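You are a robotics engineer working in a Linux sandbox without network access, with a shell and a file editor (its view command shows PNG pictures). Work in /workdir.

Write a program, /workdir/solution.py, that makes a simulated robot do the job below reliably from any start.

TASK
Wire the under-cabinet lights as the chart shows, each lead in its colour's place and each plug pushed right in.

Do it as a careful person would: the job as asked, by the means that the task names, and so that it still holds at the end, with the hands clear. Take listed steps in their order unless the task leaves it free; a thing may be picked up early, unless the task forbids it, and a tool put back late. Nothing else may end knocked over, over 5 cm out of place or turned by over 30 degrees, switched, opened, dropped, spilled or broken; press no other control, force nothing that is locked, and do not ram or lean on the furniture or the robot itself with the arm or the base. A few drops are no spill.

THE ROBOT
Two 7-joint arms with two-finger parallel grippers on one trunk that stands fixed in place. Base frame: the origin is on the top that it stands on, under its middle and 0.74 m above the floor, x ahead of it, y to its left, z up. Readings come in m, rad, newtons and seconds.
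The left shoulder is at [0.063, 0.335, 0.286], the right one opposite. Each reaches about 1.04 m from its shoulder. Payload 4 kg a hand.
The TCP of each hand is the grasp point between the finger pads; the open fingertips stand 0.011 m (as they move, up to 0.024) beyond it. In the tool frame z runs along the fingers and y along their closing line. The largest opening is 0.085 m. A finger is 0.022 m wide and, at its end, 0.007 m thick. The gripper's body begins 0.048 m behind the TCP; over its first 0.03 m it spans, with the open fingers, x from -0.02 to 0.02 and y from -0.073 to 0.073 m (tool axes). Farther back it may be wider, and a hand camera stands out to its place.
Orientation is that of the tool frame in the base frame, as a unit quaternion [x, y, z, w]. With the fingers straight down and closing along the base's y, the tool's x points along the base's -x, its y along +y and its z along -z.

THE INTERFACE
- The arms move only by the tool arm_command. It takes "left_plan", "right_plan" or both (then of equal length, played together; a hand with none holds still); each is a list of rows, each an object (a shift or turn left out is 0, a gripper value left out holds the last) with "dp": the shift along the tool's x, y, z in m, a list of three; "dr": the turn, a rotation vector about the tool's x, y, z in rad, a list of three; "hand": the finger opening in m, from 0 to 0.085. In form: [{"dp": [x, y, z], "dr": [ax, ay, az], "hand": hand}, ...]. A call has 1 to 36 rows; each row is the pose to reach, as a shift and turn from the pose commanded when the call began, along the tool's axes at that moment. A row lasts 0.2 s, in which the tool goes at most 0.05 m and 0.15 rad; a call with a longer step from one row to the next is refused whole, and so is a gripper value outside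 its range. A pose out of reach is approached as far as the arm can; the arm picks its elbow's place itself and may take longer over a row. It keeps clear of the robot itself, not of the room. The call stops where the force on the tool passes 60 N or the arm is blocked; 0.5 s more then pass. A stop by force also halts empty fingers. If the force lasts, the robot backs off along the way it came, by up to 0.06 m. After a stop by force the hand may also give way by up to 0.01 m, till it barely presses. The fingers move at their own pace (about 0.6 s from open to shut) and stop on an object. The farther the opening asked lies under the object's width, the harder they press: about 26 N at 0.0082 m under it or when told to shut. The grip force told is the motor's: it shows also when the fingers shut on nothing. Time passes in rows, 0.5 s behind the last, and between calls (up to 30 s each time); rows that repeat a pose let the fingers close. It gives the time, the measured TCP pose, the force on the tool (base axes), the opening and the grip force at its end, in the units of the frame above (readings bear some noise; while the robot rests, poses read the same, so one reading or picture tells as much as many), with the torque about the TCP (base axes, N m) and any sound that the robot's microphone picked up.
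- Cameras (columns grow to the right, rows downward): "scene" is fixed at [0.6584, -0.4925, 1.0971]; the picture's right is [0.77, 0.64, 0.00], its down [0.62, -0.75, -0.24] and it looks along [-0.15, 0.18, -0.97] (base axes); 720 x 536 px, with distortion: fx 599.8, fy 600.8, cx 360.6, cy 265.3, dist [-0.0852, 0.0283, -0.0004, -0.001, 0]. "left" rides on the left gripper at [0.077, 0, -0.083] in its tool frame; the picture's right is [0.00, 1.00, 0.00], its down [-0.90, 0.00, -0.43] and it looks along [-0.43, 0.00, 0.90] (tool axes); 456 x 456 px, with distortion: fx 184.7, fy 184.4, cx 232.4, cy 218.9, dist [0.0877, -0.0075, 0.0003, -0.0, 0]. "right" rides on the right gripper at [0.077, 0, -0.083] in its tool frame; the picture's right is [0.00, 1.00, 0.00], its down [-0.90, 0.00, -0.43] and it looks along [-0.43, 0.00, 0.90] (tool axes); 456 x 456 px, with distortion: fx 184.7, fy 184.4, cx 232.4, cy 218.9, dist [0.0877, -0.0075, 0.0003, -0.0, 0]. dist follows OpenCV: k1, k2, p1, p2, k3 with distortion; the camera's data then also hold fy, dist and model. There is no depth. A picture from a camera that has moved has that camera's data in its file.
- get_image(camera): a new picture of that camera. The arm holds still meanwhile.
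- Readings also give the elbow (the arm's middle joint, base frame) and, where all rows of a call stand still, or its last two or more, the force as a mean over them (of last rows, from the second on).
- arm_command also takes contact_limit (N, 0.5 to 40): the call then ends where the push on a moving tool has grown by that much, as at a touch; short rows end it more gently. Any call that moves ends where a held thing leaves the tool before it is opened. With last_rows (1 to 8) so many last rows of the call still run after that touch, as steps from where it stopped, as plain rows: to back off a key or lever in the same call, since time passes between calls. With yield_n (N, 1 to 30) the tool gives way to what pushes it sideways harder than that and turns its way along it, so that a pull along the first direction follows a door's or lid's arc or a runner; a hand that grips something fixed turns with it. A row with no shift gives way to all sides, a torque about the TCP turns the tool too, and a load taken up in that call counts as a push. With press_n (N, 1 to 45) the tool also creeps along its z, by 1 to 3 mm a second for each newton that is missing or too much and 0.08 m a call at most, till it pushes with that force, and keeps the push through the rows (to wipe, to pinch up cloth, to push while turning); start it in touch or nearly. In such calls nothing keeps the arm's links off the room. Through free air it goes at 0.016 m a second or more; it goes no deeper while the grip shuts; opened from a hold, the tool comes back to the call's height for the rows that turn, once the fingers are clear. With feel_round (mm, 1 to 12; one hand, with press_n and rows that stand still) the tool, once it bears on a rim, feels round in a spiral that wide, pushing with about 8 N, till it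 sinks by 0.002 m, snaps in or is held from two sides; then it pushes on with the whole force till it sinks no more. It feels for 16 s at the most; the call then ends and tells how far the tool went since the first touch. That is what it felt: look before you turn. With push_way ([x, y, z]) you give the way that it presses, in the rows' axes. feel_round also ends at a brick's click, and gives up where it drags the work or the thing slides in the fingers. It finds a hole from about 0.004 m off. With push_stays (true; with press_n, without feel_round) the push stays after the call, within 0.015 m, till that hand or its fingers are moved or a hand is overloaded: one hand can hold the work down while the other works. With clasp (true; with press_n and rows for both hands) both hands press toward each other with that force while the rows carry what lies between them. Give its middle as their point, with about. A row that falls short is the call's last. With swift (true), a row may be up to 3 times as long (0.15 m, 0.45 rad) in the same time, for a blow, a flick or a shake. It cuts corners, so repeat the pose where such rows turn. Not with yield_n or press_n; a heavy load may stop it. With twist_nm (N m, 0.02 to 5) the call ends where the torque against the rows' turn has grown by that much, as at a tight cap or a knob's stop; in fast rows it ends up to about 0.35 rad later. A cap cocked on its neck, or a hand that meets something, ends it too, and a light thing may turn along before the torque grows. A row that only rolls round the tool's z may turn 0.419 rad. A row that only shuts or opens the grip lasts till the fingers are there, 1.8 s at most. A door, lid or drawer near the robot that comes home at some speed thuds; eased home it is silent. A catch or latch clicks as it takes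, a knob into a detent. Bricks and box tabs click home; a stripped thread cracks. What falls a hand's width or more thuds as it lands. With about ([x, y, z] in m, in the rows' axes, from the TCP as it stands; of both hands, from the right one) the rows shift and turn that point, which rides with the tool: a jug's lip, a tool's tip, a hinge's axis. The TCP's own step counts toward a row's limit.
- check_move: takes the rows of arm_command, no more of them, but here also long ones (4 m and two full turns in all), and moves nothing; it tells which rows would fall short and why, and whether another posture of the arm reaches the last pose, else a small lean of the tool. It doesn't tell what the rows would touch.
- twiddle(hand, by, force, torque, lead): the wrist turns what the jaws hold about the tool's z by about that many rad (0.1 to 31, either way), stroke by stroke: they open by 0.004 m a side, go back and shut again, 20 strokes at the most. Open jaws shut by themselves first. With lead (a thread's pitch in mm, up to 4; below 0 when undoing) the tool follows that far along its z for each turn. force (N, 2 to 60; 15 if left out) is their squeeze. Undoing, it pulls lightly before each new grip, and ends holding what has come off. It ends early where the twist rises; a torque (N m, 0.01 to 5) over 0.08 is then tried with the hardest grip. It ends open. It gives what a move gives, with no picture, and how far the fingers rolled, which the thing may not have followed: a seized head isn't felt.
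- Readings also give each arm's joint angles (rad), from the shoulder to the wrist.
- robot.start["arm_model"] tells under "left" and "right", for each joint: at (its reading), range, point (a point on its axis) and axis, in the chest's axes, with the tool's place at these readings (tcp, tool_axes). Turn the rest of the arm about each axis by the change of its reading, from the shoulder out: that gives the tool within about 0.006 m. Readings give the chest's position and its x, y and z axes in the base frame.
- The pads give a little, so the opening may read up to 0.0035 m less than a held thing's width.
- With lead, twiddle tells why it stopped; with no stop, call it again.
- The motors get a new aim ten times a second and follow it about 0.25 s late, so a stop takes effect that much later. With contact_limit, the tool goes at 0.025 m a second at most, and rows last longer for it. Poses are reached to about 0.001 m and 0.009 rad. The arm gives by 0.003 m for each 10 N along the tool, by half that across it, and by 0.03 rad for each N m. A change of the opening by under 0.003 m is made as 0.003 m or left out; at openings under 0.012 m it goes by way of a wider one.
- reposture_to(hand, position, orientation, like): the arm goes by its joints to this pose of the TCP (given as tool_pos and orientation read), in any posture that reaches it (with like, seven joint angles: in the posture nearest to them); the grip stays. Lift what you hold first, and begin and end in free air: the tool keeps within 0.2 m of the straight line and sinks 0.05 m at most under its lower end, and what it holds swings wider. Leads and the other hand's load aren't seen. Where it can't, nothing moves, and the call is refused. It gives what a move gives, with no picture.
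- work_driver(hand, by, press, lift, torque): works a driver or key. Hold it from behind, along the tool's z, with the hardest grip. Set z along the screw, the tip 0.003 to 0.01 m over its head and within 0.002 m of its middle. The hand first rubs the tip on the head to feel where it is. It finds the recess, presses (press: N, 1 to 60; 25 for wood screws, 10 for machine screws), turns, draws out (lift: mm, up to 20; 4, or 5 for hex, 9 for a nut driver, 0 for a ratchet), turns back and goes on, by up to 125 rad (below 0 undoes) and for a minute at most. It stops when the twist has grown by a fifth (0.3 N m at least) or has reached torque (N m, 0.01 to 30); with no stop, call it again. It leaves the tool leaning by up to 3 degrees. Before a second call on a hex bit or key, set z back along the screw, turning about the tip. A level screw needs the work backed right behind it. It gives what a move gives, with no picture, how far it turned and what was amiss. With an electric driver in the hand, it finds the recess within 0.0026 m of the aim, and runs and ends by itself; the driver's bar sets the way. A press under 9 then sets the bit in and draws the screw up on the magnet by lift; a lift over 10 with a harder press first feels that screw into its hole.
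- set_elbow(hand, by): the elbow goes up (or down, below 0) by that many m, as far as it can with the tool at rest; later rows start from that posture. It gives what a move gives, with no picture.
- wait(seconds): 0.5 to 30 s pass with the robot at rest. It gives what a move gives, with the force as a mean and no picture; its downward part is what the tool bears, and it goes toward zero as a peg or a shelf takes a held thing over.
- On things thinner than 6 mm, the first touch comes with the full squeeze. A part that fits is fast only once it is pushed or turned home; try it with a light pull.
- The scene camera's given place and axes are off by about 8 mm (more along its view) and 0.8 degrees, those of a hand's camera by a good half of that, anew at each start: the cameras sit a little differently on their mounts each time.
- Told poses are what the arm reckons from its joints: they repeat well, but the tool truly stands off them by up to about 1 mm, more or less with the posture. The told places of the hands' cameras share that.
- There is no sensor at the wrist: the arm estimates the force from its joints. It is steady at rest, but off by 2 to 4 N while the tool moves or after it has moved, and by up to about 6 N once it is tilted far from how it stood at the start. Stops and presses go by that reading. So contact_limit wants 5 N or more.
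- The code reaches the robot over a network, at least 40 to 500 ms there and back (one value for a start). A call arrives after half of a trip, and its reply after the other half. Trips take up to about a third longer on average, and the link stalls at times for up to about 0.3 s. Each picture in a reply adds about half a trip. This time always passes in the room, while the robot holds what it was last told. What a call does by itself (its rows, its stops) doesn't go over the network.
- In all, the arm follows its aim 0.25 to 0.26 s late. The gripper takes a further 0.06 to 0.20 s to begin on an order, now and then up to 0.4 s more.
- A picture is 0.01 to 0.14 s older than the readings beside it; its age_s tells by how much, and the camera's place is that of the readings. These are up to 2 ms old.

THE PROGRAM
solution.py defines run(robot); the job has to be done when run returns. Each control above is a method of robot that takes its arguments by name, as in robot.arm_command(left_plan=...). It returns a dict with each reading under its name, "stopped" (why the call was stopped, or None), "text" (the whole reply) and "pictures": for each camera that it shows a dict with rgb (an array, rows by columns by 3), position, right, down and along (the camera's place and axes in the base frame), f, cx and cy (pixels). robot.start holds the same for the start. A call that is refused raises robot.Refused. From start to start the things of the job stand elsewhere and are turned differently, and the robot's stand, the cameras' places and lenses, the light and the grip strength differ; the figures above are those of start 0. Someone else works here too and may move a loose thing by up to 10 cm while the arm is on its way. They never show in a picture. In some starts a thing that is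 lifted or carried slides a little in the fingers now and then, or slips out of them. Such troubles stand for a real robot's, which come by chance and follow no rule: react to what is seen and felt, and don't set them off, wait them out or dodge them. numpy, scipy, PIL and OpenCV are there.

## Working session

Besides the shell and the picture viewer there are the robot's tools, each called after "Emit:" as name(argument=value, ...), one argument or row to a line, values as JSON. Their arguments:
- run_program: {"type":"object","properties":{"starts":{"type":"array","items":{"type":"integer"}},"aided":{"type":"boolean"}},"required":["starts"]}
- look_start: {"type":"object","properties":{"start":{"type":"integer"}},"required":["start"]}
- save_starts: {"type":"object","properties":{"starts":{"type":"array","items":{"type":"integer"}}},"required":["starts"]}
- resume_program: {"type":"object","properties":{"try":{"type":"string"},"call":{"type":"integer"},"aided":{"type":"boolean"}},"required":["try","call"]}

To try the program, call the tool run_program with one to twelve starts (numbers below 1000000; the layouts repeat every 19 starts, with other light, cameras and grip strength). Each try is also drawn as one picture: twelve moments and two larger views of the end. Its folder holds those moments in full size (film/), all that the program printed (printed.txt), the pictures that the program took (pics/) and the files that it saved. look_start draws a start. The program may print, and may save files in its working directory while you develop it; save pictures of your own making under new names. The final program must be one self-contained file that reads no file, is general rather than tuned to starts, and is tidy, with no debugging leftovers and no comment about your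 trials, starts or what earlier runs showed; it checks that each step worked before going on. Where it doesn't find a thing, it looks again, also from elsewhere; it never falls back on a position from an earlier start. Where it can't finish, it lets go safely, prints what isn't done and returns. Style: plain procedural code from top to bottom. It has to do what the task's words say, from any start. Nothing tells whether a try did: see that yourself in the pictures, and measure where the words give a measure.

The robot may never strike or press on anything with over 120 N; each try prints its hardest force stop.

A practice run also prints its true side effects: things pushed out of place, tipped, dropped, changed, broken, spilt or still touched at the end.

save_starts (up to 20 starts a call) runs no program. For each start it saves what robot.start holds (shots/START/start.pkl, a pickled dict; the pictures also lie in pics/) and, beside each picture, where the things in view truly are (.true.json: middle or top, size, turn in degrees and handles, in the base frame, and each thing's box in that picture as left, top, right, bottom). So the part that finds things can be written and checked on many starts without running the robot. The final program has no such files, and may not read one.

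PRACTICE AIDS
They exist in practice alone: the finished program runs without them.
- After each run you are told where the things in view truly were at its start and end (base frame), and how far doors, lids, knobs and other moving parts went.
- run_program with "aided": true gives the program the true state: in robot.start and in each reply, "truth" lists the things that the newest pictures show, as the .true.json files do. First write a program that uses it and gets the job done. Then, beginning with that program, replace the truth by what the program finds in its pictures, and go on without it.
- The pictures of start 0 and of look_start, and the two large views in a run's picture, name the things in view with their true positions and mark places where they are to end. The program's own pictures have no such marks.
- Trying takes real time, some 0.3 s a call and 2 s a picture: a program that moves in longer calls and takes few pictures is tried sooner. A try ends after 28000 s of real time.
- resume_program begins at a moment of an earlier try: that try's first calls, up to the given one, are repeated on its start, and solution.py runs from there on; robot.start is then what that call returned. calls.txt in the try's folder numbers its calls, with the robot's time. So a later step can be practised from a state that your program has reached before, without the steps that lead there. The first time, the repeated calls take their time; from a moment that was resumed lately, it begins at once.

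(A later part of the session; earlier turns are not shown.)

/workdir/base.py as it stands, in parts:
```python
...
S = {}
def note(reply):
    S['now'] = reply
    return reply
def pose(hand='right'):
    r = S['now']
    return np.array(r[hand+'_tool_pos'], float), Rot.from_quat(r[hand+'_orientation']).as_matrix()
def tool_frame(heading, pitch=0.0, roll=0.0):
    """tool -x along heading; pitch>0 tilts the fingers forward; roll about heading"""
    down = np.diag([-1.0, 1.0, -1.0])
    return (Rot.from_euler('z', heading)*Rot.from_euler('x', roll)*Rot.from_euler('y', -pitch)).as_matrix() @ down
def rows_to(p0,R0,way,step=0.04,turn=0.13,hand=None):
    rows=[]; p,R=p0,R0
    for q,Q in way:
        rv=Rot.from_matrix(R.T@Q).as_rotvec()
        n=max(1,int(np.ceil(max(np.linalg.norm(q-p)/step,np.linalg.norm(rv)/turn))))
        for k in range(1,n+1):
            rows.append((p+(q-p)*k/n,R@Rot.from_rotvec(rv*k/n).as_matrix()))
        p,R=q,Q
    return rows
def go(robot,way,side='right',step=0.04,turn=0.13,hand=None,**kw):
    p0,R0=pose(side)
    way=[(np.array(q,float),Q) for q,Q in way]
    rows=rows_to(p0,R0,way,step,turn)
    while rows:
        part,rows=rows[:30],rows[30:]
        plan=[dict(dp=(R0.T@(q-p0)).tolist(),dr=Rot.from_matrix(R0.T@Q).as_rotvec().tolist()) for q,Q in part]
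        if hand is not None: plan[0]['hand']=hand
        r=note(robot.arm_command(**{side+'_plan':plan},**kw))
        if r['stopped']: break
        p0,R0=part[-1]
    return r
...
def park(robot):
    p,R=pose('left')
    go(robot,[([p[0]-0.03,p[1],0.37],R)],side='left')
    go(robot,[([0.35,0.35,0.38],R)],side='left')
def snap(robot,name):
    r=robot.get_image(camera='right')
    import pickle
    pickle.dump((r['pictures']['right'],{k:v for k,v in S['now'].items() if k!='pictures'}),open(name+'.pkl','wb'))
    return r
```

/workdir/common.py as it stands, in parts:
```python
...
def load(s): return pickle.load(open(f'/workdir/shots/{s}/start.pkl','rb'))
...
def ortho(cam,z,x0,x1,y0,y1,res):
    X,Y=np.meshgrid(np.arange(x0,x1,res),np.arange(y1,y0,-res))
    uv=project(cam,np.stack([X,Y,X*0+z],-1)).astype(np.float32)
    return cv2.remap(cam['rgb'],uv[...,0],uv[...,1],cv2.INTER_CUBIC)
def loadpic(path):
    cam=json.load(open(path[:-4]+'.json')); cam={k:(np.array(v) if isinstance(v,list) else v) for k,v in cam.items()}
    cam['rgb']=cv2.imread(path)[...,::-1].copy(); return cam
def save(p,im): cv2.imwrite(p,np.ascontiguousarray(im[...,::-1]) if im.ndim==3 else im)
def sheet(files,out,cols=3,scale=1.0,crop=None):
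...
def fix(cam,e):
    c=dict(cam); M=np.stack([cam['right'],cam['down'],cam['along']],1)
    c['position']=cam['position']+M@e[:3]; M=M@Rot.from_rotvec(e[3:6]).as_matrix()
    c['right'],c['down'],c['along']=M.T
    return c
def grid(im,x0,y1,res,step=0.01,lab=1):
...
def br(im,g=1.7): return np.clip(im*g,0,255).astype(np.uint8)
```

View /workdir/v/a.png

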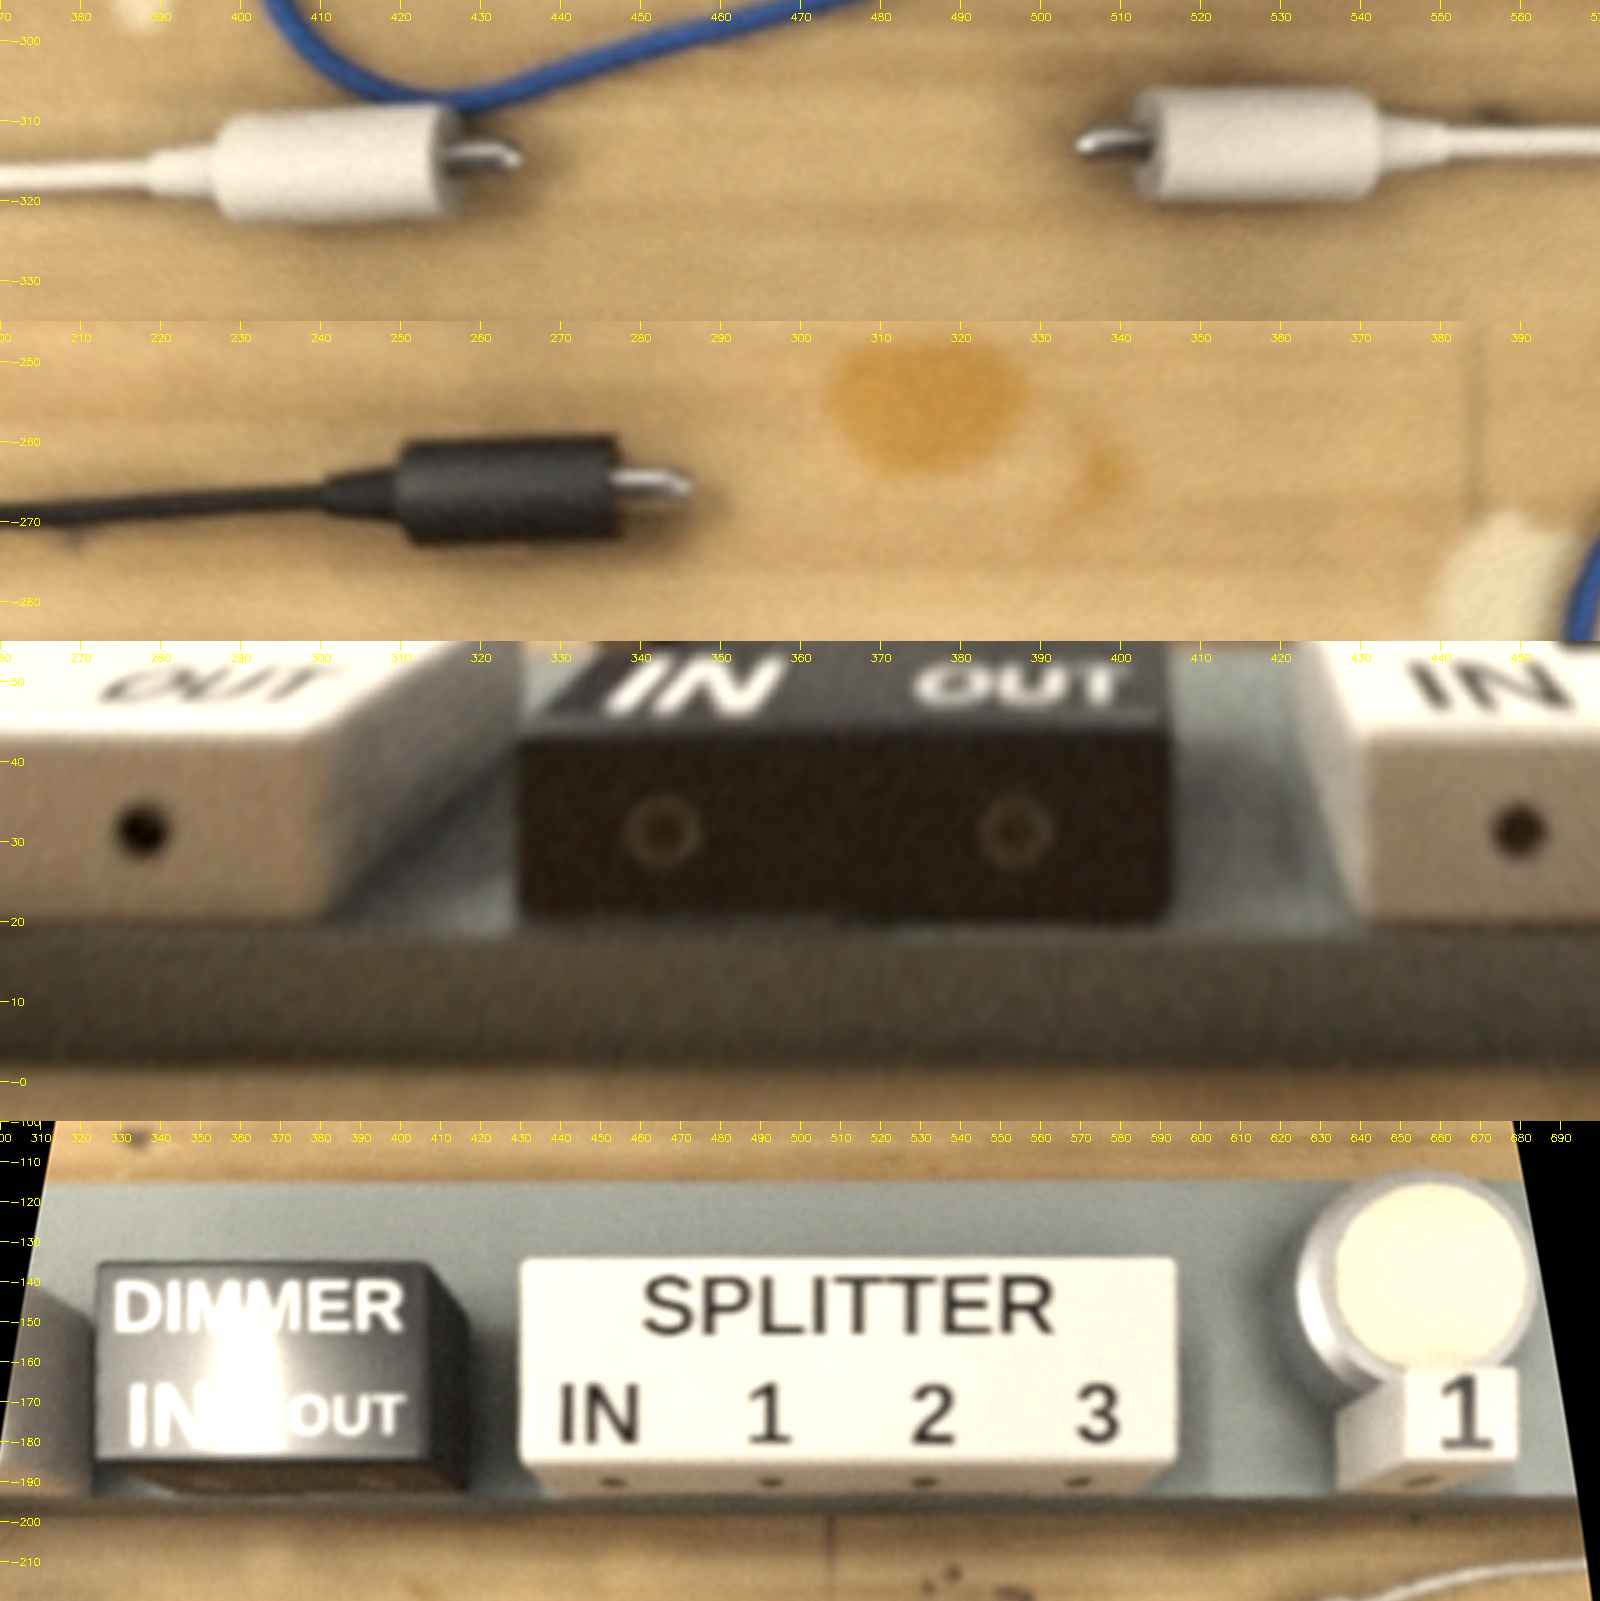

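```bash
cd /workdir && cat >> base.py <<'EOF'
def brief(tag,r):
    extra=[l for l in r['text'].split('\n') if not any(l.startswith(k) for k in ('t:','left_','right_','chest','left joints','right joints'))]
    print(tag,'t',r['t'],np.round(np.array(r['right_tool_pos'])*1e3,1),'F',r['right_wrist_force'],'M',r['right_moment'],'o',r['right_opening'],r['right_grip_force'],r['stopped'],extra)
    return r
def grip(robot,w,n=1):
    return note(robot.arm_command(right_plan=[dict(hand=w)]*n))
EOF
cat > e1.py <<'EOF'
def run(robot):
    note(robot.start)
    park(robot)
    R=tool_frame(np.radians(181))
    c=np.array([0.528,-0.313,0])
    brief('over',go(robot,[(c+[0,0,0.08],R)],hand=0.028)); snap(robot,'a0')
    brief('low',go(robot,[(c+[0,0,0.03],R)])); snap(robot,'a1')
    brief('touch',go(robot,[(c+[0,0,0.02],R)],step=0.001,contact_limit=6))
    p,_=pose()
    brief('up',go(robot,[(c+[0,0,0.0255],R)]))
    brief('shut',grip(robot,0)); snap(robot,'a2')
    brief('lift',go(robot,[(c+[0,0,0.07],R)])); snap(robot,'a3'); robot.get_image(camera='scene')
    R=tool_frame(np.radians(90))
    s=np.array([0.492,-0.186,0.031]); 
    tcp=s+[0,-0.024,0.0185]
    brief('carry',go(robot,[(tcp+[0,-0.03,0.02],R),(tcp+[0,-0.02,0],R)])); snap(robot,'a4'); robot.get_image(camera='scene')
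    for dx in [0.004,0.003,0.002]:
        brief('near',go(robot,[(tcp+[dx,-0.003,0],R)])); snap(robot,'a5')
        brief(f'push {dx}',go(robot,[(tcp+[dx,0.011,0],R)],step=0.001,contact_limit=8)); snap(robot,f'b{dx}')
        p,_=pose()
        brief('back',go(robot,[(p+[0,-0.012,0],R)]))
    brief('near',go(robot,[(tcp+[0,-0.003,0],R)])); snap(robot,'a6')
    for k in range(15):
        brief(f'in {k}',note(robot.arm_command(right_plan=[dict(dp=[-0.001,0,0])]*2)))
    snap(robot,'a7')
    brief('open',grip(robot,0.028))
    p,_=pose()
    brief('up',go(robot,[(p+[0,0,0.06],R)])); snap(robot,'a8')
    brief('up',go(robot,[(p+[0,-0.1,0.2],R)])); snap(robot,'a9')
    robot.get_image(camera='scene')
EOF
cat base.py e1.py > solution.py
```

```text
(no output)
```

Emit:
run_program(
  starts=[0],
  aided=true,
)

```text
start 0: the program ran to its end; ended at 123 s after 94 calls; force stops 0; side effects: none; picture: runs/004_start0/film.png
truly, at the start (base frame, m): black lead middle [0.175, -0.248, 0.003]; black plug middle [0.264, -0.266, 0.007], turned 105.0 degrees; black plug middle [0.263, -0.226, 0.007], turned -94.0 degrees; blue lead middle [0.46, -0.275, 0.003]; blue plug middle [0.551, -0.265, 0.007], turned 114.0 degrees; blue plug middle [0.537, -0.228, 0.007], turned -74.0 degrees; white lead middle [0.778, -0.217, 0.002]; white plug middle [0.666, -0.26, 0.007], turned 114.0 degrees; white plug middle [0.65, -0.223, 0.007], turned -70.0 degrees; white lead middle [0.29, -0.341, 0.002]; white plug middle [0.414, -0.355, 0.007], turned 96.0 degrees; white plug middle [0.413, -0.315, 0.007], turned -92.0 degrees; white lead middle [0.651, -0.333, 0.002]; white plug middle [0.527, -0.353, 0.007], turned 93.0 degrees; white plug middle [0.527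, -0.313, 0.007], turned -95.0 degrees; wiring chart middle [0.501, 0.055, 0.133], turned 0.0 degrees
truly, at the end (base frame, m): black lead middle [0.175, -0.248, 0.003]; black plug middle [0.264, -0.266, 0.007], turned 105.0 degrees; black plug middle [0.263, -0.226, 0.007], turned -94.0 degrees; blue lead middle [0.46, -0.275, 0.003]; blue plug middle [0.551, -0.265, 0.007], turned 114.0 degrees; blue plug middle [0.537, -0.228, 0.007], turned -74.0 degrees; white lead middle [0.778, -0.217, 0.002]; white plug middle [0.666, -0.26, 0.007], turned 114.0 degrees; white plug middle [0.65, -0.223, 0.007], turned -70.0 degrees; white lead middle [0.29, -0.341, 0.002]; white plug middle [0.414, -0.355, 0.007], turned 96.0 degrees; white plug middle [0.413, -0.315, 0.007], turned -92.0 degrees; white lead middle [0.651, -0.333, 0.002]; white plug middle [0.527, -0.353, 0.007], turned 93.0 degrees; white plug middle [0.527, -0.313, 0.007], turned -95.0 degrees; leaflet middle [0.54, 0.271, 0.133], turned 180.0 degrees
truly, parts that move: white sample box right front ear turns from 90 (shut) to 0 (open) degrees: -0 at the start, -0 to -0 on the way, -0 at the end; white sample box right side turns from 90 (shut) to 0 (open) degrees: 0 at the start, 0 to 0 on the way, 0 at the end
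M [-0.02, -0.02, 0.02] o 0.0 20.9 None ['right hand out of reach, approached as far as the arm can: row 1 (row 1: joint 4, 6, 7 at its end (1 is at the shoulder); short by 0.001 m and 0.122 rad)']
near t 102.0 [ 262.  -445.7  118.6] F [-1.0, 0.1, -1.0] M [-0.01, -0.01, 0.01] o 0.0 21.3 None ['right hand out of reach, approached as far as the arm can: row 1 (row 1: joint 4, 6, 7 at its end (1 is at the shoulder); short by 0.02 m and 0.122 rad)']
in 0 t 103.1 [ 261.3 -446.5  118.5] F [-0.6, 1.3, -2.1] M [-0.06, 0.1, 0.12] o 0.0 20.8 None []
in 1 t 104.1 [ 259.9 -446.3  118.4] F [1.7, 0.4, -1.0] M [-0.01, 0.24, -0.01] o 0.0 21.0 None []
in 2 t 105.1 [ 259.2 -446.9  118.5] F [0.9, 0.6, 0.0] M [-0.06, 0.25, 0.04] o 0.0 21.1 None []
in 3 t 106.8 [ 258.7 -447.2  118.3] F [-0.3, 1.1, 0.4] M [-0.13, 0.12, -0.06] o 0.0 21.4 None []
in 4 t 107.8 [ 258.  -447.9  118.3] F [-0.1, 0.5, -1.3] M [-0.06, 0.18, 0.0] o 0.0 20.9 None []
in 5 t 109.5 [ 257.  -449.9  117.1] F [0.1, 0.0, -2.3] M [-0.07, 0.16, 0.06] o 0.0 20.9 None []
in 6 t 110.5 [ 256.5 -449.1  117.2] F [0.5, 0.3, -1.4] M [-0.02, 0.27, 0.07] o 0.0 21.3 None []
in 7 t 112.3 [ 255.7 -448.4  119.2] F [1.0, 0.7, -1.4] M [-0.18, 0.29, -0.04] o 0.0 20.8 None []
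in 8 t 113.3 [ 254.9 -448.9  119.2] F [0.5, 0.8, -0.8] M [-0.03, 0.18, 0.01] o 0.0 21.2 None []
in 9 t 114.3 [ 255.  -448.9  119.2] F [0.6, 0.8, -0.8] M [-0.03, 0.19, 0.02] o 0.0 20.7 None []
in 10 t 115.3 [ 254.4 -449.8  119.1] F [0.4, 0.7, -0.5] M [-0.08, 0.27, 0.02] o 0.0 21.2 None []
in 11 t 116.3 [ 254.3 -449.8  119.1] F [0.5, 0.7, -0.5] M [-0.08, 0.28, 0.01] o 0.0 20.8 None []
in 12 t 117.3 [ 253.5 -450.2  119.2] F [1.1, 1.1, -0.9] M [-0.04, 0.39, -0.09] o 0.0 21.1 None []
in 13 t 118.3 [ 253.4 -450.2  119.1] F [1.1, 1.2, -1.0] M [-0.05, 0.37, -0.09] o 0.0 21.1 None []
in 14 t 119.3 [ 252.8 -450.9  118.8] F [0.5, -0.4, -1.6] M [0.21, 0.31, -0.07] o 0.0 21.0 None []
open t 120.6 [ 252.8 -450.9  118.7] F [0.6, -0.4, -1.6] M [0.23, 0.32, -0.06] o 0.0279 0.1 None []
up t 121.5 [ 251.9 -451.8  120.9] F [-0.3, 0.2, -0.9] M [-0.03, 0.1, -0.08] o 0.0279 0.0 None ['right hand out of reach, approached as far as the arm can: row 1 (row 1: joint 4, 6, 7 at its end (1 is at the shoulder); short by 0.002 m and 0.052 rad)']
up t 122.4 [ 251.2 -452.4  121.8] F [0.5, -0.8, -1.2] M [0.12, 0.18, 0.0] o 0.0279 0.1 None ['right hand out of reach, approached as far as the arm can: row 1 (row 1: joint 4, 6, 7 at its end (1 is at the shoulder); short by 0.012 m and 0.122 rad)']
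```

```bash
cd /workdir && python3 - <<'EOF'
s=open('base.py').read()
a=s.index('def rows_to'); b=s.index('def go(')
s=s[:a]+'''DOWN=np.diag([-1.0,1.0,-1.0])
SHOULDER=np.array([0.06,-0.333,0.286])
def split(p,R):
    axis=np.cross([0,0,-1.0],R[:,2]); s=np.linalg.norm(axis)
    lean=axis*(np.arctan2(s,-R[2,2])/s if s>1e-9 else 1)
    U=Rot.from_rotvec(-lean).as_matrix()@R
    h=np.arctan2(-U[1,0],-U[0,0])
    w=p-0.31*R[:,2]-SHOULDER; a=np.arctan2(w[1],w[0])
    return lean,a+(h-a)%(2*np.pi)
def join(lean,h):
    return (Rot.from_rotvec(lean)*Rot.from_euler('z',h)).as_matrix()@DOWN
def rows_to(p0,R0,way,step=0.04,turn=0.13,side='right'):
    rows=[]; p,R=p0,R0
    for q,Q in way:
        l0,h0=split(p,R); l1,h1=split(q,Q)
        if side=='left': h1=h0+(h1-h0+np.pi)%(2*np.pi)-np.pi
        n=max(1,int(np.ceil(max(np.linalg.norm(q-p)/step,np.hypot(np.linalg.norm(l1-l0),h1-h0)/turn))))
        for k in range(1,n+1):
            rows.append((p+(q-p)*k/n,join(l0+(l1-l0)*k/n,h0+(h1-h0)*k/n)))
        p,R=q,Q
    return rows
'''+s[b:].replace('rows_to(p0,R0,way,step,turn)','rows_to(p0,R0,way,step,turn,side)').replace('rows[:30],rows[30:]','rows[:22],rows[22:]')
open('base.py','w').write(s)
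EOF
cat base.py e1.py > solution.py
```

```text
(no output)
```

Emit:
run_program(
  starts=[0],
  aided=true,
)

```text
start 0: the program ran to its end; ended at 58 s after 56 calls; force stops 0; side effects: none; picture: runs/005_start0/film.png
truly, at the start (base frame, m): black lead middle [0.175, -0.248, 0.003]; black plug middle [0.264, -0.266, 0.007], turned 105.0 degrees; black plug middle [0.263, -0.226, 0.007], turned -94.0 degrees; blue lead middle [0.46, -0.275, 0.003]; blue plug middle [0.551, -0.265, 0.007], turned 114.0 degrees; blue plug middle [0.537, -0.228, 0.007], turned -74.0 degrees; white lead middle [0.778, -0.217, 0.002]; white plug middle [0.666, -0.26, 0.007], turned 114.0 degrees; white plug middle [0.65, -0.223, 0.007], turned -70.0 degrees; white lead middle [0.29, -0.341, 0.002]; white plug middle [0.414, -0.355, 0.007], turned 96.0 degrees; white plug middle [0.413, -0.315, 0.007], turned -92.0 degrees; white lead middle [0.651, -0.333, 0.002]; white plug middle [0.527, -0.353, 0.007], turned 93.0 degrees; white plug middle [0.527, -0.313, 0.007], turned -95.0 degrees; wiring chart middle [0.501, 0.055, 0.133], turned 0.0 degrees
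truly, at the end (base frame, m): black lead middle [0.175, -0.248, 0.003]; black plug middle [0.264, -0.266, 0.007], turned 105.0 degrees; black plug middle [0.263, -0.226, 0.007], turned -94.0 degrees; blue lead middle [0.46, -0.275, 0.003]; blue plug middle [0.551, -0.265, 0.007], turned 114.0 degrees; blue plug middle [0.537, -0.228, 0.007], turned -74.0 degrees; white lead middle [0.778, -0.217, 0.002]; white plug middle [0.666, -0.26, 0.007], turned 114.0 degrees; white plug middle [0.65, -0.223, 0.007], turned -70.0 degrees; white lead middle [0.29, -0.341, 0.002]; white plug middle [0.414, -0.355, 0.007], turned 96.0 degrees; white plug middle [0.413, -0.315, 0.007], turned -92.0 degrees; white lead middle [0.586, -0.312, 0.006]; white plug middle [0.489, -0.366, 0.007], turned 79.0 degrees; white plug middle [0.493, -0.204, 0.03], turned 76.0 degrees; leaflet middle [0.54, 0.271, 0.133], turned 180.0 degrees
truly, parts that move: white sample box right front ear turns from 90 (shut) to 0 (open) degrees: -0 at the start, -0 to -0 on the way, -0 at the end
t 33.9 [ 493.5 -212.8   49.2] F [0.3, -1.0, -1.0] M [0.08, -0.1, 0.02] o 0.0139 25.9 None []
push 0.002 t 36.7 [ 492.1 -208.2   49.7] F [-3.1, -0.9, -0.9] M [-0.09, 0.04, 0.09] o 0.0139 26.0 stopped in row 10 (right hand): the force on the tool changed by as much as was asked; the commanded pose now lies on the row's line, as far along as the tool got ["stopped in row 10 (right hand): the force on the tool changed by as much as was asked; the commanded pose now lies on the row's line, as far along as the tool got"]
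back t 37.6 [ 494.1 -219.6   49.7] F [1.5, -0.4, -0.5] M [0.16, 0.46, 0.04] o 0.0139 25.6 None []
near t 38.4 [ 492.  -213.4   49.7] F [-0.6, -1.0, -0.8] M [0.09, -0.15, 0.14] o 0.0139 25.9 None []
in 0 t 39.5 [ 492.4 -212.2   49.5] F [-0.6, -0.7, -0.7] M [0.13, -0.11, 0.09] o 0.0139 26.0 None []
in 1 t 40.5 [ 491.4 -211.4   49.2] F [-1.2, -0.8, 0.0] M [0.09, -0.21, 0.02] o 0.0139 25.7 None []
in 2 t 41.5 [ 492.3 -210.6   49.4] F [-1.0, -0.1, -0.3] M [0.0, -0.16, 0.05] o 0.0139 25.5 None []
in 3 t 42.5 [ 492.2 -209.    49.1] F [0.2, 0.2, 0.0] M [-0.02, 0.02, 0.05] o 0.0139 26.0 None []
in 4 t 43.5 [ 491.6 -208.9   49.5] F [0.4, -1.5, 0.1] M [0.1, -0.04, 0.03] o 0.0139 25.4 None []
in 5 t 44.5 [ 491.7 -207.8   49.7] F [-0.9, -2.1, -0.3] M [0.09, -0.16, 0.03] o 0.0139 25.8 None []
in 6 t 45.5 [ 491.7 -207.4   49.8] F [-1.3, -2.8, -0.3] M [-0.05, -0.16, 0.01] o 0.0139 25.5 None []
in 7 t 46.5 [ 491.7 -207.2   49.7] F [-1.2, -3.1, -0.3] M [-0.06, -0.13, 0.01] o 0.0139 26.0 None []
in 8 t 47.5 [ 491.7 -206.8   49.9] F [-1.0, -4.6, 0.0] M [0.05, -0.09, 0.06] o 0.0139 26.2 None []
in 9 t 48.5 [ 491.7 -206.5   49.9] F [-1.1, -5.1, 0.1] M [0.04, -0.09, 0.07] o 0.0139 25.6 None []
in 10 t 49.5 [ 491.9 -205.8   49.8] F [-1.5, -8.2, 2.9] M [0.16, -0.01, 0.06] o 0.0139 25.4 None []
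in 11 t 50.5 [ 491.9 -205.8   49.8] F [-1.6, -8.7, 3.1] M [0.14, -0.02, 0.08] o 0.0139 25.7 None []
in 12 t 51.5 [ 491.9 -205.6   49.8] F [-2.4, -10.6, 2.8] M [0.07, -0.11, 0.15] o 0.0139 25.3 None []
in 13 t 52.5 [ 491.8 -204.5   49.7] F [-1.4, -8.9, 2.5] M [-0.14, 0.06, 0.12] o 0.0139 25.9 None []
in 14 t 53.5 [ 491.8 -204.3   49.7] F [-1.4, -9.7, 2.6] M [-0.15, 0.06, 0.13] o 0.0139 25.7 None []
open t 55.2 [ 491.8 -204.4   49.7] F [0.0, 0.1, -1.0] M [-0.12, -0.06, 0.06] o 0.0286 0.0 None []
up t 56.4 [ 492.3 -198.9  109.5] F [0.2, 0.4, -1.4] M [-0.06, 0.13, 0.0] o 0.0286 0.1 None []
up t 58.1 [ 491.5 -305.8  248.6] F [0.1, -0.1, 0.2] M [-0.05, 0.09, -0.04] o 0.0286 0.1 None []
```

```bash
cd /workdir; d=$(ls -d runs/* | tail -1); cat $d/printed.txt | cut -c1-330; python3 -c "
from common import *
import glob
f=sorted(glob.glob('$d/pics/*right.png'))
sheet([f[i] for i in (1,2,3,4,5,6,7,9,11,12,13,14)],'v/a.png',4,1)
sheet(sorted(glob.glob('$d/pics/*scene.png')),'v/b.png',2,1.3,(250,120,650,420))"
```

```text
over t 12.3 [ 527.4 -312.5   80.1] F [0.3, 1.2, 0.1] M [-0.28, -0.1, 0.14] o 0.0286 0.1 None []
low t 13.5 [ 528.7 -313.6   30.2] F [0.6, 1.2, -0.6] M [-0.14, 0.11, 0.05] o 0.0286 0.1 None []
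touch t 16.6 [ 527.9 -313.7   23.5] F [-0.3, -0.1, 0.3] M [0.16, 0.03, 0.07] o 0.0286 0.3 stopped in row 11 (right hand): the force on the tool changed by as much as was asked; the commanded pose now lies on the row's line, as far along as the tool got ["stopped in row 11 (right hand): the force on the tool changed by as much as
up t 17.4 [ 528.2 -312.3   25.6] F [-0.7, 0.2, -0.7] M [-0.16, -0.07, 0.0] o 0.0286 0.0 None []
shut t 18.3 [ 527.8 -312.4   25.5] F [0.4, 0.2, -1.7] M [-0.05, 0.15, -0.08] o 0.0139 26.2 None []
lift t 19.5 [ 527.7 -313.6   70.4] F [-0.7, -0.3, -1.2] M [0.08, -0.01, -0.06] o 0.0139 25.7 None []
carry t 23.2 [ 492.1 -229.5   49.7] F [-1.7, -0.7, -0.9] M [0.06, -0.27, 0.18] o 0.0139 26.4 None []
near t 24.3 [ 495.8 -213.5   49.1] F [0.1, 0.2, -1.7] M [-0.07, -0.02, 0.0] o 0.0139 25.7 None []
push 0.004 t 27.1 [ 496.3 -208.6   49. ] F [-0.4, -1.7, -1.8] M [0.01, -0.07, 0.16] o 0.0139 25.4 stopped in row 10 (right hand): the force on the tool changed by as much as was asked; the commanded pose now lies on the row's line, as far along as the tool got ["stopped in row 10 (right hand): the force on the tool changed by as
back t 28.1 [ 496.2 -219.7   49.8] F [1.0, 0.1, -1.0] M [-0.04, 0.3, 0.24] o 0.0139 25.8 None []
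near t 28.9 [ 495.4 -214.3   49.2] F [1.0, -1.2, -1.8] M [0.19, 0.18, 0.03] o 0.0139 25.7 None []
push 0.003 t 32.1 [ 494.  -208.2   48.8] F [-1.7, -0.7, -2.1] M [0.01, -0.1, -0.06] o 0.0139 26.1 stopped in row 13 (right hand): the force on the tool changed by as much as was asked; the commanded pose now lies on the row's line, as far along as the tool got ["stopped in row 13 (right hand): the force on the tool changed by as
back t 33.1 [ 494.8 -220.2   49.6] F [-1.9, 0.4, -1.3] M [-0.03, -0.06, -0.05] o 0.0139 25.9 None []
near t 33.9 [ 493.5 -212.8   49.2] F [0.3, -1.0, -1.0] M [0.08, -0.1, 0.02] o 0.0139 25.9 None []
push 0.002 t 36.7 [ 492.1 -208.2   49.7] F [-3.1, -0.9, -0.9] M [-0.09, 0.04, 0.09] o 0.0139 26.0 stopped in row 10 (right hand): the force on the tool changed by as much as was asked; the commanded pose now lies on the row's line, as far along as the tool got ["stopped in row 10 (right hand): the force on the tool changed by as
back t 37.6 [ 494.1 -219.6   49.7] F [1.5, -0.4, -0.5] M [0.16, 0.46, 0.04] o 0.0139 25.6 None []
near t 38.4 [ 492.  -213.4   49.7] F [-0.6, -1.0, -0.8] M [0.09, -0.15, 0.14] o 0.0139 25.9 None []
in 0 t 39.5 [ 492.4 -212.2   49.5] F [-0.6, -0.7, -0.7] M [0.13, -0.11, 0.09] o 0.0139 26.0 None []
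in 1 t 40.5 [ 491.4 -211.4   49.2] F [-1.2, -0.8, 0.0] M [0.09, -0.21, 0.02] o 0.0139 25.7 None []
in 2 t 41.5 [ 492.3 -210.6   49.4] F [-1.0, -0.1, -0.3] M [0.0, -0.16, 0.05] o 0.0139 25.5 None []
in 3 t 42.5 [ 492.2 -209.    49.1] F [0.2, 0.2, 0.0] M [-0.02, 0.02, 0.05] o 0.0139 26.0 None []
in 4 t 43.5 [ 491.6 -208.9   49.5] F [0.4, -1.5, 0.1] M [0.1, -0.04, 0.03] o 0.0139 25.4 None []
in 5 t 44.5 [ 491.7 -207.8   49.7] F [-0.9, -2.1, -0.3] M [0.09, -0.16, 0.03] o 0.0139 25.8 None []
in 6 t 45.5 [ 491.7 -207.4   49.8] F [-1.3, -2.8, -0.3] M [-0.05, -0.16, 0.01] o 0.0139 25.5 None []
in 7 t 46.5 [ 491.7 -207.2   49.7] F [-1.2, -3.1, -0.3] M [-0.06, -0.13, 0.01] o 0.0139 26.0 None []
in 8 t 47.5 [ 491.7 -206.8   49.9] F [-1.0, -4.6, 0.0] M [0.05, -0.09, 0.06] o 0.0139 26.2 None []
in 9 t 48.5 [ 491.7 -206.5   49.9] F [-1.1, -5.1, 0.1] M [0.04, -0.09, 0.07] o 0.0139 25.6 None []
in 10 t 49.5 [ 491.9 -205.8   49.8] F [-1.5, -8.2, 2.9] M [0.16, -0.01, 0.06] o 0.0139 25.4 None []
in 11 t 50.5 [ 491.9 -205.8   49.8] F [-1.6, -8.7, 3.1] M [0.14, -0.02, 0.08] o 0.0139 25.7 None []
in 12 t 51.5 [ 491.9 -205.6   49.8] F [-2.4, -10.6, 2.8] M [0.07, -0.11, 0.15] o 0.0139 25.3 None []
in 13 t 52.5 [ 491.8 -204.5   49.7] F [-1.4, -8.9, 2.5] M [-0.14, 0.06, 0.12] o 0.0139 25.9 None []
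in 14 t 53.5 [ 491.8 -204.3   49.7] F [-1.4, -9.7, 2.6] M [-0.15, 0.06, 0.13] o 0.0139 25.7 None []
open t 55.2 [ 491.8 -204.4   49.7] F [0.0, 0.1, -1.0] M [-0.12, -0.06, 0.06] o 0.0286 0.0 None []
up t 56.4 [ 492.3 -198.9  109.5] F [0.2, 0.4, -1.4] M [-0.06, 0.13, 0.0] o 0.0286 0.1 None []
up t 58.1 [ 491.5 -305.8  248.6] F [0.1, -0.1, 0.2] M [-0.05, 0.09, -0.04] o 0.0286 0.1 None []
```

View /workdir/v/a.png

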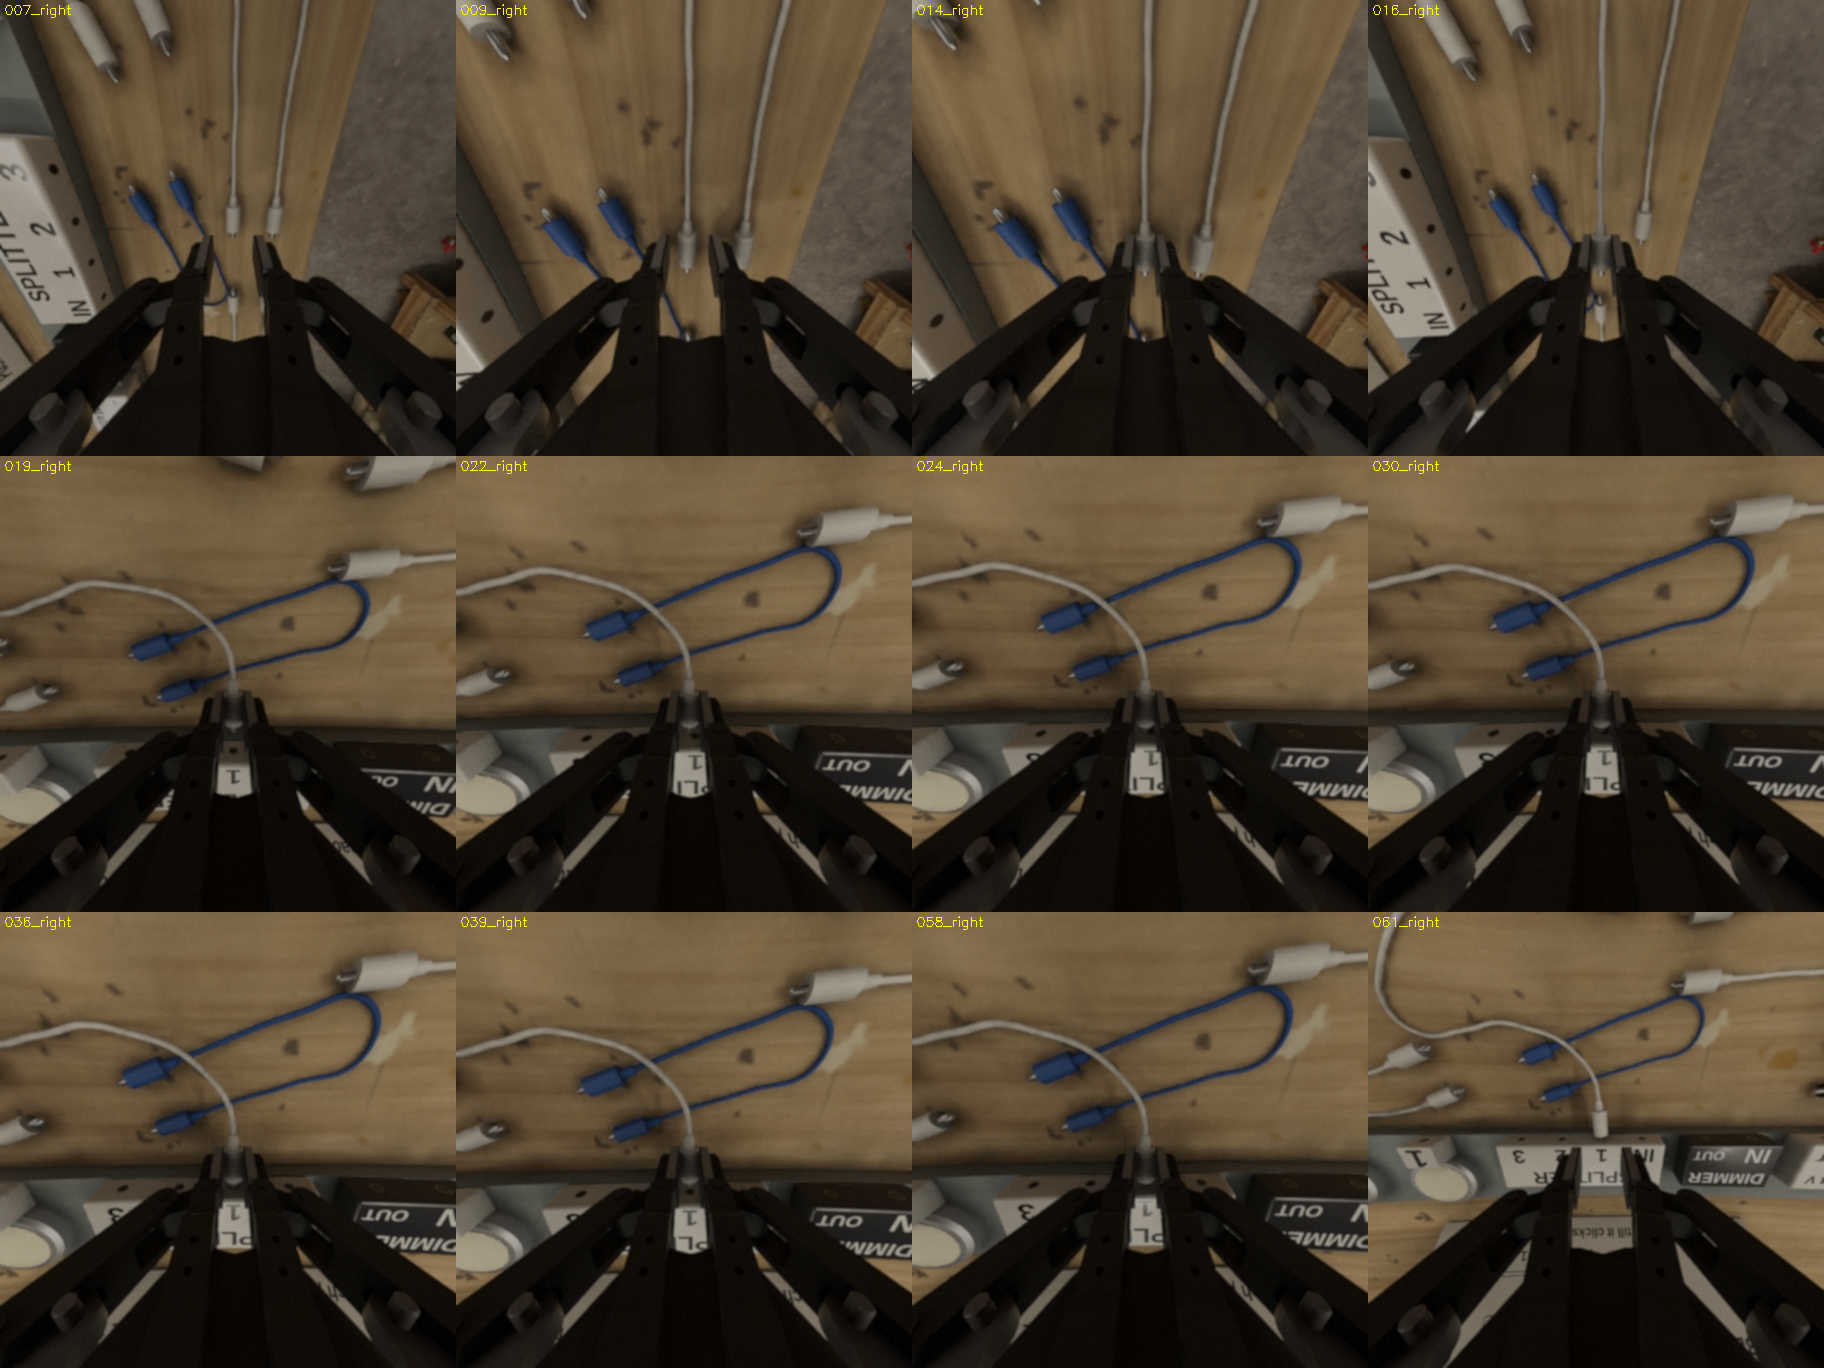

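```bash
cd /workdir && sed -n 8,22p runs/005_start0/calls.txt; python3 - <<'EOF'
s=open('base.py').read()
s=s.replace("def go(robot,way,side='right',step=0.04,turn=0.13,hand=None,**kw):\n    p0,R0=pose(side)","def go(robot,way,side='right',step=0.04,turn=0.13,hand=None,**kw):\n    p0,R0=S.get(side) or pose(side)")
s=s.replace("        if r['stopped']: break\n        p0,R0=part[-1]","        if r['stopped'] or 'press_n' in kw or 'out of reach' in r['text']:\n            S[side]=None; break\n        p0,R0=S[side]=part[-1]")
s=s.replace("r['stopped'],extra)","[e[:400] for e in extra],{k:v for k,v in r.items() if not k.startswith(('left','right','chest','text','t','pictures','stopped'))})")
open('base.py','w').write(s)
EOF
cat > e1.py <<'EOF'
def press(robot,n,rows=8,**kw):
    S['right']=None
    return note(robot.arm_command(right_plan=[dict()]*rows,press_n=n,push_way=[-1,0,0],**kw))
def run(robot):
    note(robot.start)
    R=tool_frame(np.radians(90))
    s=np.array([0.492,-0.186,0.031]); 
    tcp=s+[0,-0.024,0.0185]
    for dx,dz,kw in [(0,0,{}),(0.0015,0,{}),(0,0.0015,{}),(0,-0.0015,{}),(0.003,0,{}),(0.003,0.002,dict(feel_round=5))]:
        print('---',dx,dz,kw)
        brief('near',go(robot,[(tcp+[dx,-0.003,dz],R)]))
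        brief('press',press(robot,15,**kw)); 
        brief('press',press(robot,25)); snap(robot,f'p{dx}_{dz}')
        p,_=pose()
        brief('back',go(robot,[(p+[0,-0.03,0],R)],step=0.003)); snap(robot,f'q{dx}_{dz}')
EOF
cat base.py e1.py > solution.py
```

```text
8 16.6 s arm_command
9 17.4 s arm_command
10 18.3 s arm_command
11 18.5 s get_image
12 19.5 s arm_command
13 19.6 s get_image
14 19.8 s get_image
15 23.2 s arm_command
16 23.3 s get_image
17 23.4 s get_image
18 24.3 s arm_command
19 24.4 s get_image
20 27.1 s arm_command
21 27.2 s get_image
22 28.1 s arm_command
```

Emit:
resume_program(
  try="runs/005_start0",
  call=15,
  aided=true,
)

```text
start 0: the program ran to its end; ended at 76 s after 36 calls; force stops 0; side effects: light plugb is still touched; picture: runs/006_start0/film.png
truly, at the start (base frame, m): black lead middle [0.175, -0.248, 0.003]; black plug middle [0.264, -0.266, 0.007], turned 105.0 degrees; black plug middle [0.263, -0.226, 0.007], turned -94.0 degrees; blue lead middle [0.46, -0.275, 0.003]; blue plug middle [0.551, -0.265, 0.007], turned 114.0 degrees; blue plug middle [0.537, -0.228, 0.007], turned -74.0 degrees; white lead middle [0.778, -0.217, 0.002]; white plug middle [0.666, -0.26, 0.007], turned 114.0 degrees; white plug middle [0.65, -0.223, 0.007], turned -70.0 degrees; white lead middle [0.29, -0.341, 0.002]; white plug middle [0.414, -0.355, 0.007], turned 96.0 degrees; white plug middle [0.413, -0.315, 0.007], turned -92.0 degrees; white lead middle [0.651, -0.333, 0.002]; white plug middle [0.527, -0.353, 0.007], turned 93.0 degrees; white plug middle [0.527, -0.313, 0.007], turned -95.0 degrees; wiring chart middle [0.501, 0.055, 0.133], turned 0.0 degrees
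truly, at the end (base frame, m): black lead middle [0.175, -0.248, 0.003]; black plug middle [0.264, -0.266, 0.007], turned 105.0 degrees; black plug middle [0.263, -0.226, 0.007], turned -94.0 degrees; blue lead middle [0.46, -0.275, 0.003]; blue plug middle [0.551, -0.265, 0.007], turned 114.0 degrees; blue plug middle [0.537, -0.228, 0.007], turned -74.0 degrees; white lead middle [0.778, -0.217, 0.002]; white plug middle [0.666, -0.26, 0.007], turned 114.0 degrees; white plug middle [0.65, -0.223, 0.007], turned -70.0 degrees; white lead middle [0.29, -0.341, 0.002]; white plug middle [0.414, -0.355, 0.007], turned 96.0 degrees; white plug middle [0.413, -0.315, 0.007], turned -92.0 degrees; white lead middle [0.584, -0.313, 0.007]; white plug middle [0.488, -0.366, 0.007], turned 78.0 degrees; white plug middle [0.492, -0.211, 0.03], turned 44.0 degrees; wiring chart middle [0.501, 0.055, 0.133], turned 0.0 degrees
pop'] {'heard': 'pop'}
--- 0.0015 0 {}
near t 32.1 [ 492.2 -204.3   48.9] F [-4.2, -12.2, 3.7] M [0.06, 0.04, 0.11] o 0.0139 25.5 [] {}
press t 34.3 [ 492.2 -203.3   49.2] F [-5.0, -15.4, 3.7] M [-0.15, -0.02, 0.12] o 0.0139 26.1 [] {}
press t 36.5 [ 491.9 -198.9   49.2] F [-6.6, -25.3, 6.2] M [-0.45, 0.0, 0.07] o 0.0139 25.8 ['heard: snap'] {'heard': 'snap'}
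back t 39.2 [ 494.7 -212.2   48.6] F [-0.5, 0.2, -1.5] M [-0.08, 0.07, 0.05] o 0.0139 26.1 ['heard: pop'] {'heard': 'pop'}
--- 0 0.0015 {}
near t 40.1 [ 492.1 -203.7   48.9] F [-2.8, -12.3, -1.0] M [-0.13, 0.18, 0.09] o 0.0139 25.7 [] {}
press t 42.3 [ 491.9 -203.2   49.2] F [-2.5, -14.9, -0.2] M [-0.11, 0.26, 0.12] o 0.0139 26.3 [] {}
press t 44.5 [ 491.6 -198.7   49.2] F [-4.0, -25.1, 0.7] M [-0.48, 0.02, 0.08] o 0.0139 25.9 ['heard: snap'] {'heard': 'snap'}
back t 47.3 [ 494.5 -211.2   49.9] F [-0.3, 0.2, -1.9] M [-0.1, -0.04, 0.05] o 0.0139 25.4 ['heard: pop'] {'heard': 'pop'}
--- 0 -0.0015 {}
near t 48.2 [ 495.1 -208.5   50.7] F [-1.6, -18.6, 2.1] M [-0.28, 0.15, 0.07] o 0.0139 25.4 [] {}
press t 50.4 [ 495.1 -208.5   50.6] F [-0.6, -14.7, 0.9] M [-0.25, 0.13, 0.05] o 0.0139 25.3 [] {}
press t 52.6 [ 495.  -208.3   50.8] F [-2.9, -25.4, 2.5] M [-0.52, -0.05, 0.11] o 0.0139 25.7 [] {}
back t 55.3 [ 495.3 -221.4   48.4] F [-0.2, 0.5, -1.4] M [-0.23, 0.15, 0.07] o 0.0139 25.6 [] {}
--- 0.003 0 {}
near t 56.3 [ 492.2 -203.6   48.7] F [-5.3, -12.6, 3.0] M [-0.03, 0.08, 0.18] o 0.0139 26.1 [] {}
press t 58.5 [ 492.3 -203.1   48.7] F [-5.9, -14.9, 3.3] M [-0.04, 0.05, 0.15] o 0.0139 25.6 [] {}
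press t 60.7 [ 492.  -198.5   48.9] F [-4.3, -26.1, 5.1] M [-0.41, 0.12, 0.02] o 0.0139 26.0 ['heard: snap'] {'heard': 'snap'}
back t 63.6 [ 494.8 -211.7   46.9] F [0.1, 0.4, -0.3] M [-0.18, 0.08, 0.13] o 0.0139 26.4 ['heard: pop'] {'heard': 'pop'}
--- 0.003 0.002 {'feel_round': 5}
near t 64.5 [ 495.4 -208.1   48.6] F [-2.9, -18.4, -1.0] M [-0.23, 0.08, 0.04] o 0.0139 25.8 [] {}
press t 70.5 [ 491.2 -203.6   48.1] F [1.0, -0.6, -0.4] M [0.0, 0.11, 0.0] o 0.0139 26.2 ['the right tool went since the first touch: [-0.0044, 0.0045, -0.0007]', 'stopped in row 8 (right hand): it sank and bears again, or is held from two sides; the commanded pose is now the measured one'] {}
press t 72.7 [ 490.8 -199.1   48.7] F [-2.2, -25.2, 2.9] M [-0.41, -0.07, 0.14] o 0.0139 25.5 ['heard: snap'] {'heard': 'snap'}
back t 75.5 [ 492.2 -211.9   48.6] F [2.4, 0.0, -0.1] M [-0.05, 0.51, 0.06] o 0.0139 26.2 ['heard: pop'] {'heard': 'pop'}
```

```bash
cd /workdir; d=$(ls -d runs/* | tail -1); head -12 $d/printed.txt | cut -c1-430
```

```text
--- 0 0 {}
near t 24.0 [ 492.6 -213.7   49.6] F [0.6, -0.7, -1.3] M [0.18, 0.12, 0.1] o 0.0139 25.8 [] {}
press t 26.2 [ 491.7 -203.2   49.8] F [-2.7, -15.1, 4.6] M [-0.04, 0.02, 0.06] o 0.0139 26.1 [] {}
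press t 28.4 [ 491.5 -198.7   49.6] F [-3.4, -24.8, 5.0] M [-0.15, -0.19, 0.28] o 0.0139 25.6 ['heard: snap'] {'heard': 'snap'}
back t 31.1 [ 492.7 -212.9   48.7] F [0.4, 1.0, -0.5] M [-0.18, 0.16, 0.03] o 0.0139 25.8 ['heard: pop'] {'heard': 'pop'}
--- 0.0015 0 {}
near t 32.1 [ 492.2 -204.3   48.9] F [-4.2, -12.2, 3.7] M [0.06, 0.04, 0.11] o 0.0139 25.5 [] {}
press t 34.3 [ 492.2 -203.3   49.2] F [-5.0, -15.4, 3.7] M [-0.15, -0.02, 0.12] o 0.0139 26.1 [] {}
press t 36.5 [ 491.9 -198.9   49.2] F [-6.6, -25.3, 6.2] M [-0.45, 0.0, 0.07] o 0.0139 25.8 ['heard: snap'] {'heard': 'snap'}
back t 39.2 [ 494.7 -212.2   48.6] F [-0.5, 0.2, -1.5] M [-0.08, 0.07, 0.05] o 0.0139 26.1 ['heard: pop'] {'heard': 'pop'}
--- 0 0.0015 {}
near t 40.1 [ 492.1 -203.7   48.9] F [-2.8, -12.3, -1.0] M [-0.13, 0.18, 0.09] o 0.0139 25.7 [] {}
```

```bash
cd /workdir && python3 -c "
from common import *
e,SK=pickle.load(open('cal0.pkl','rb'))
L=lambda k: fix(pickle.load(open(f'runs/003_start0/c{k:02d}.pkl','rb'))[0],e)
P=lambda k: fix(loadpic(f'runs/002_start0/pics/{k:03d}_right.png'),e)
o=[grid(br(ortho(c,z,x0,x0+0.4,-0.21,-0.08,0.0005),1.4),x0,-0.08,0.0005,lab=2) for c,z,x0 in [(P(4),0.02,0.1),(P(4),0.043,0.1),(P(25),0.02,0.56),(P(25),0.043,0.56),(L(31),0.02,0.4),(L(31),0.035,0.4)]]
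o=[i[:260,:800] for i in o]
save('v/a.png',np.vstack([np.hstack(o[k:k+2]) for k in (0,2,4)]))
"
```

```text
(no output)
```

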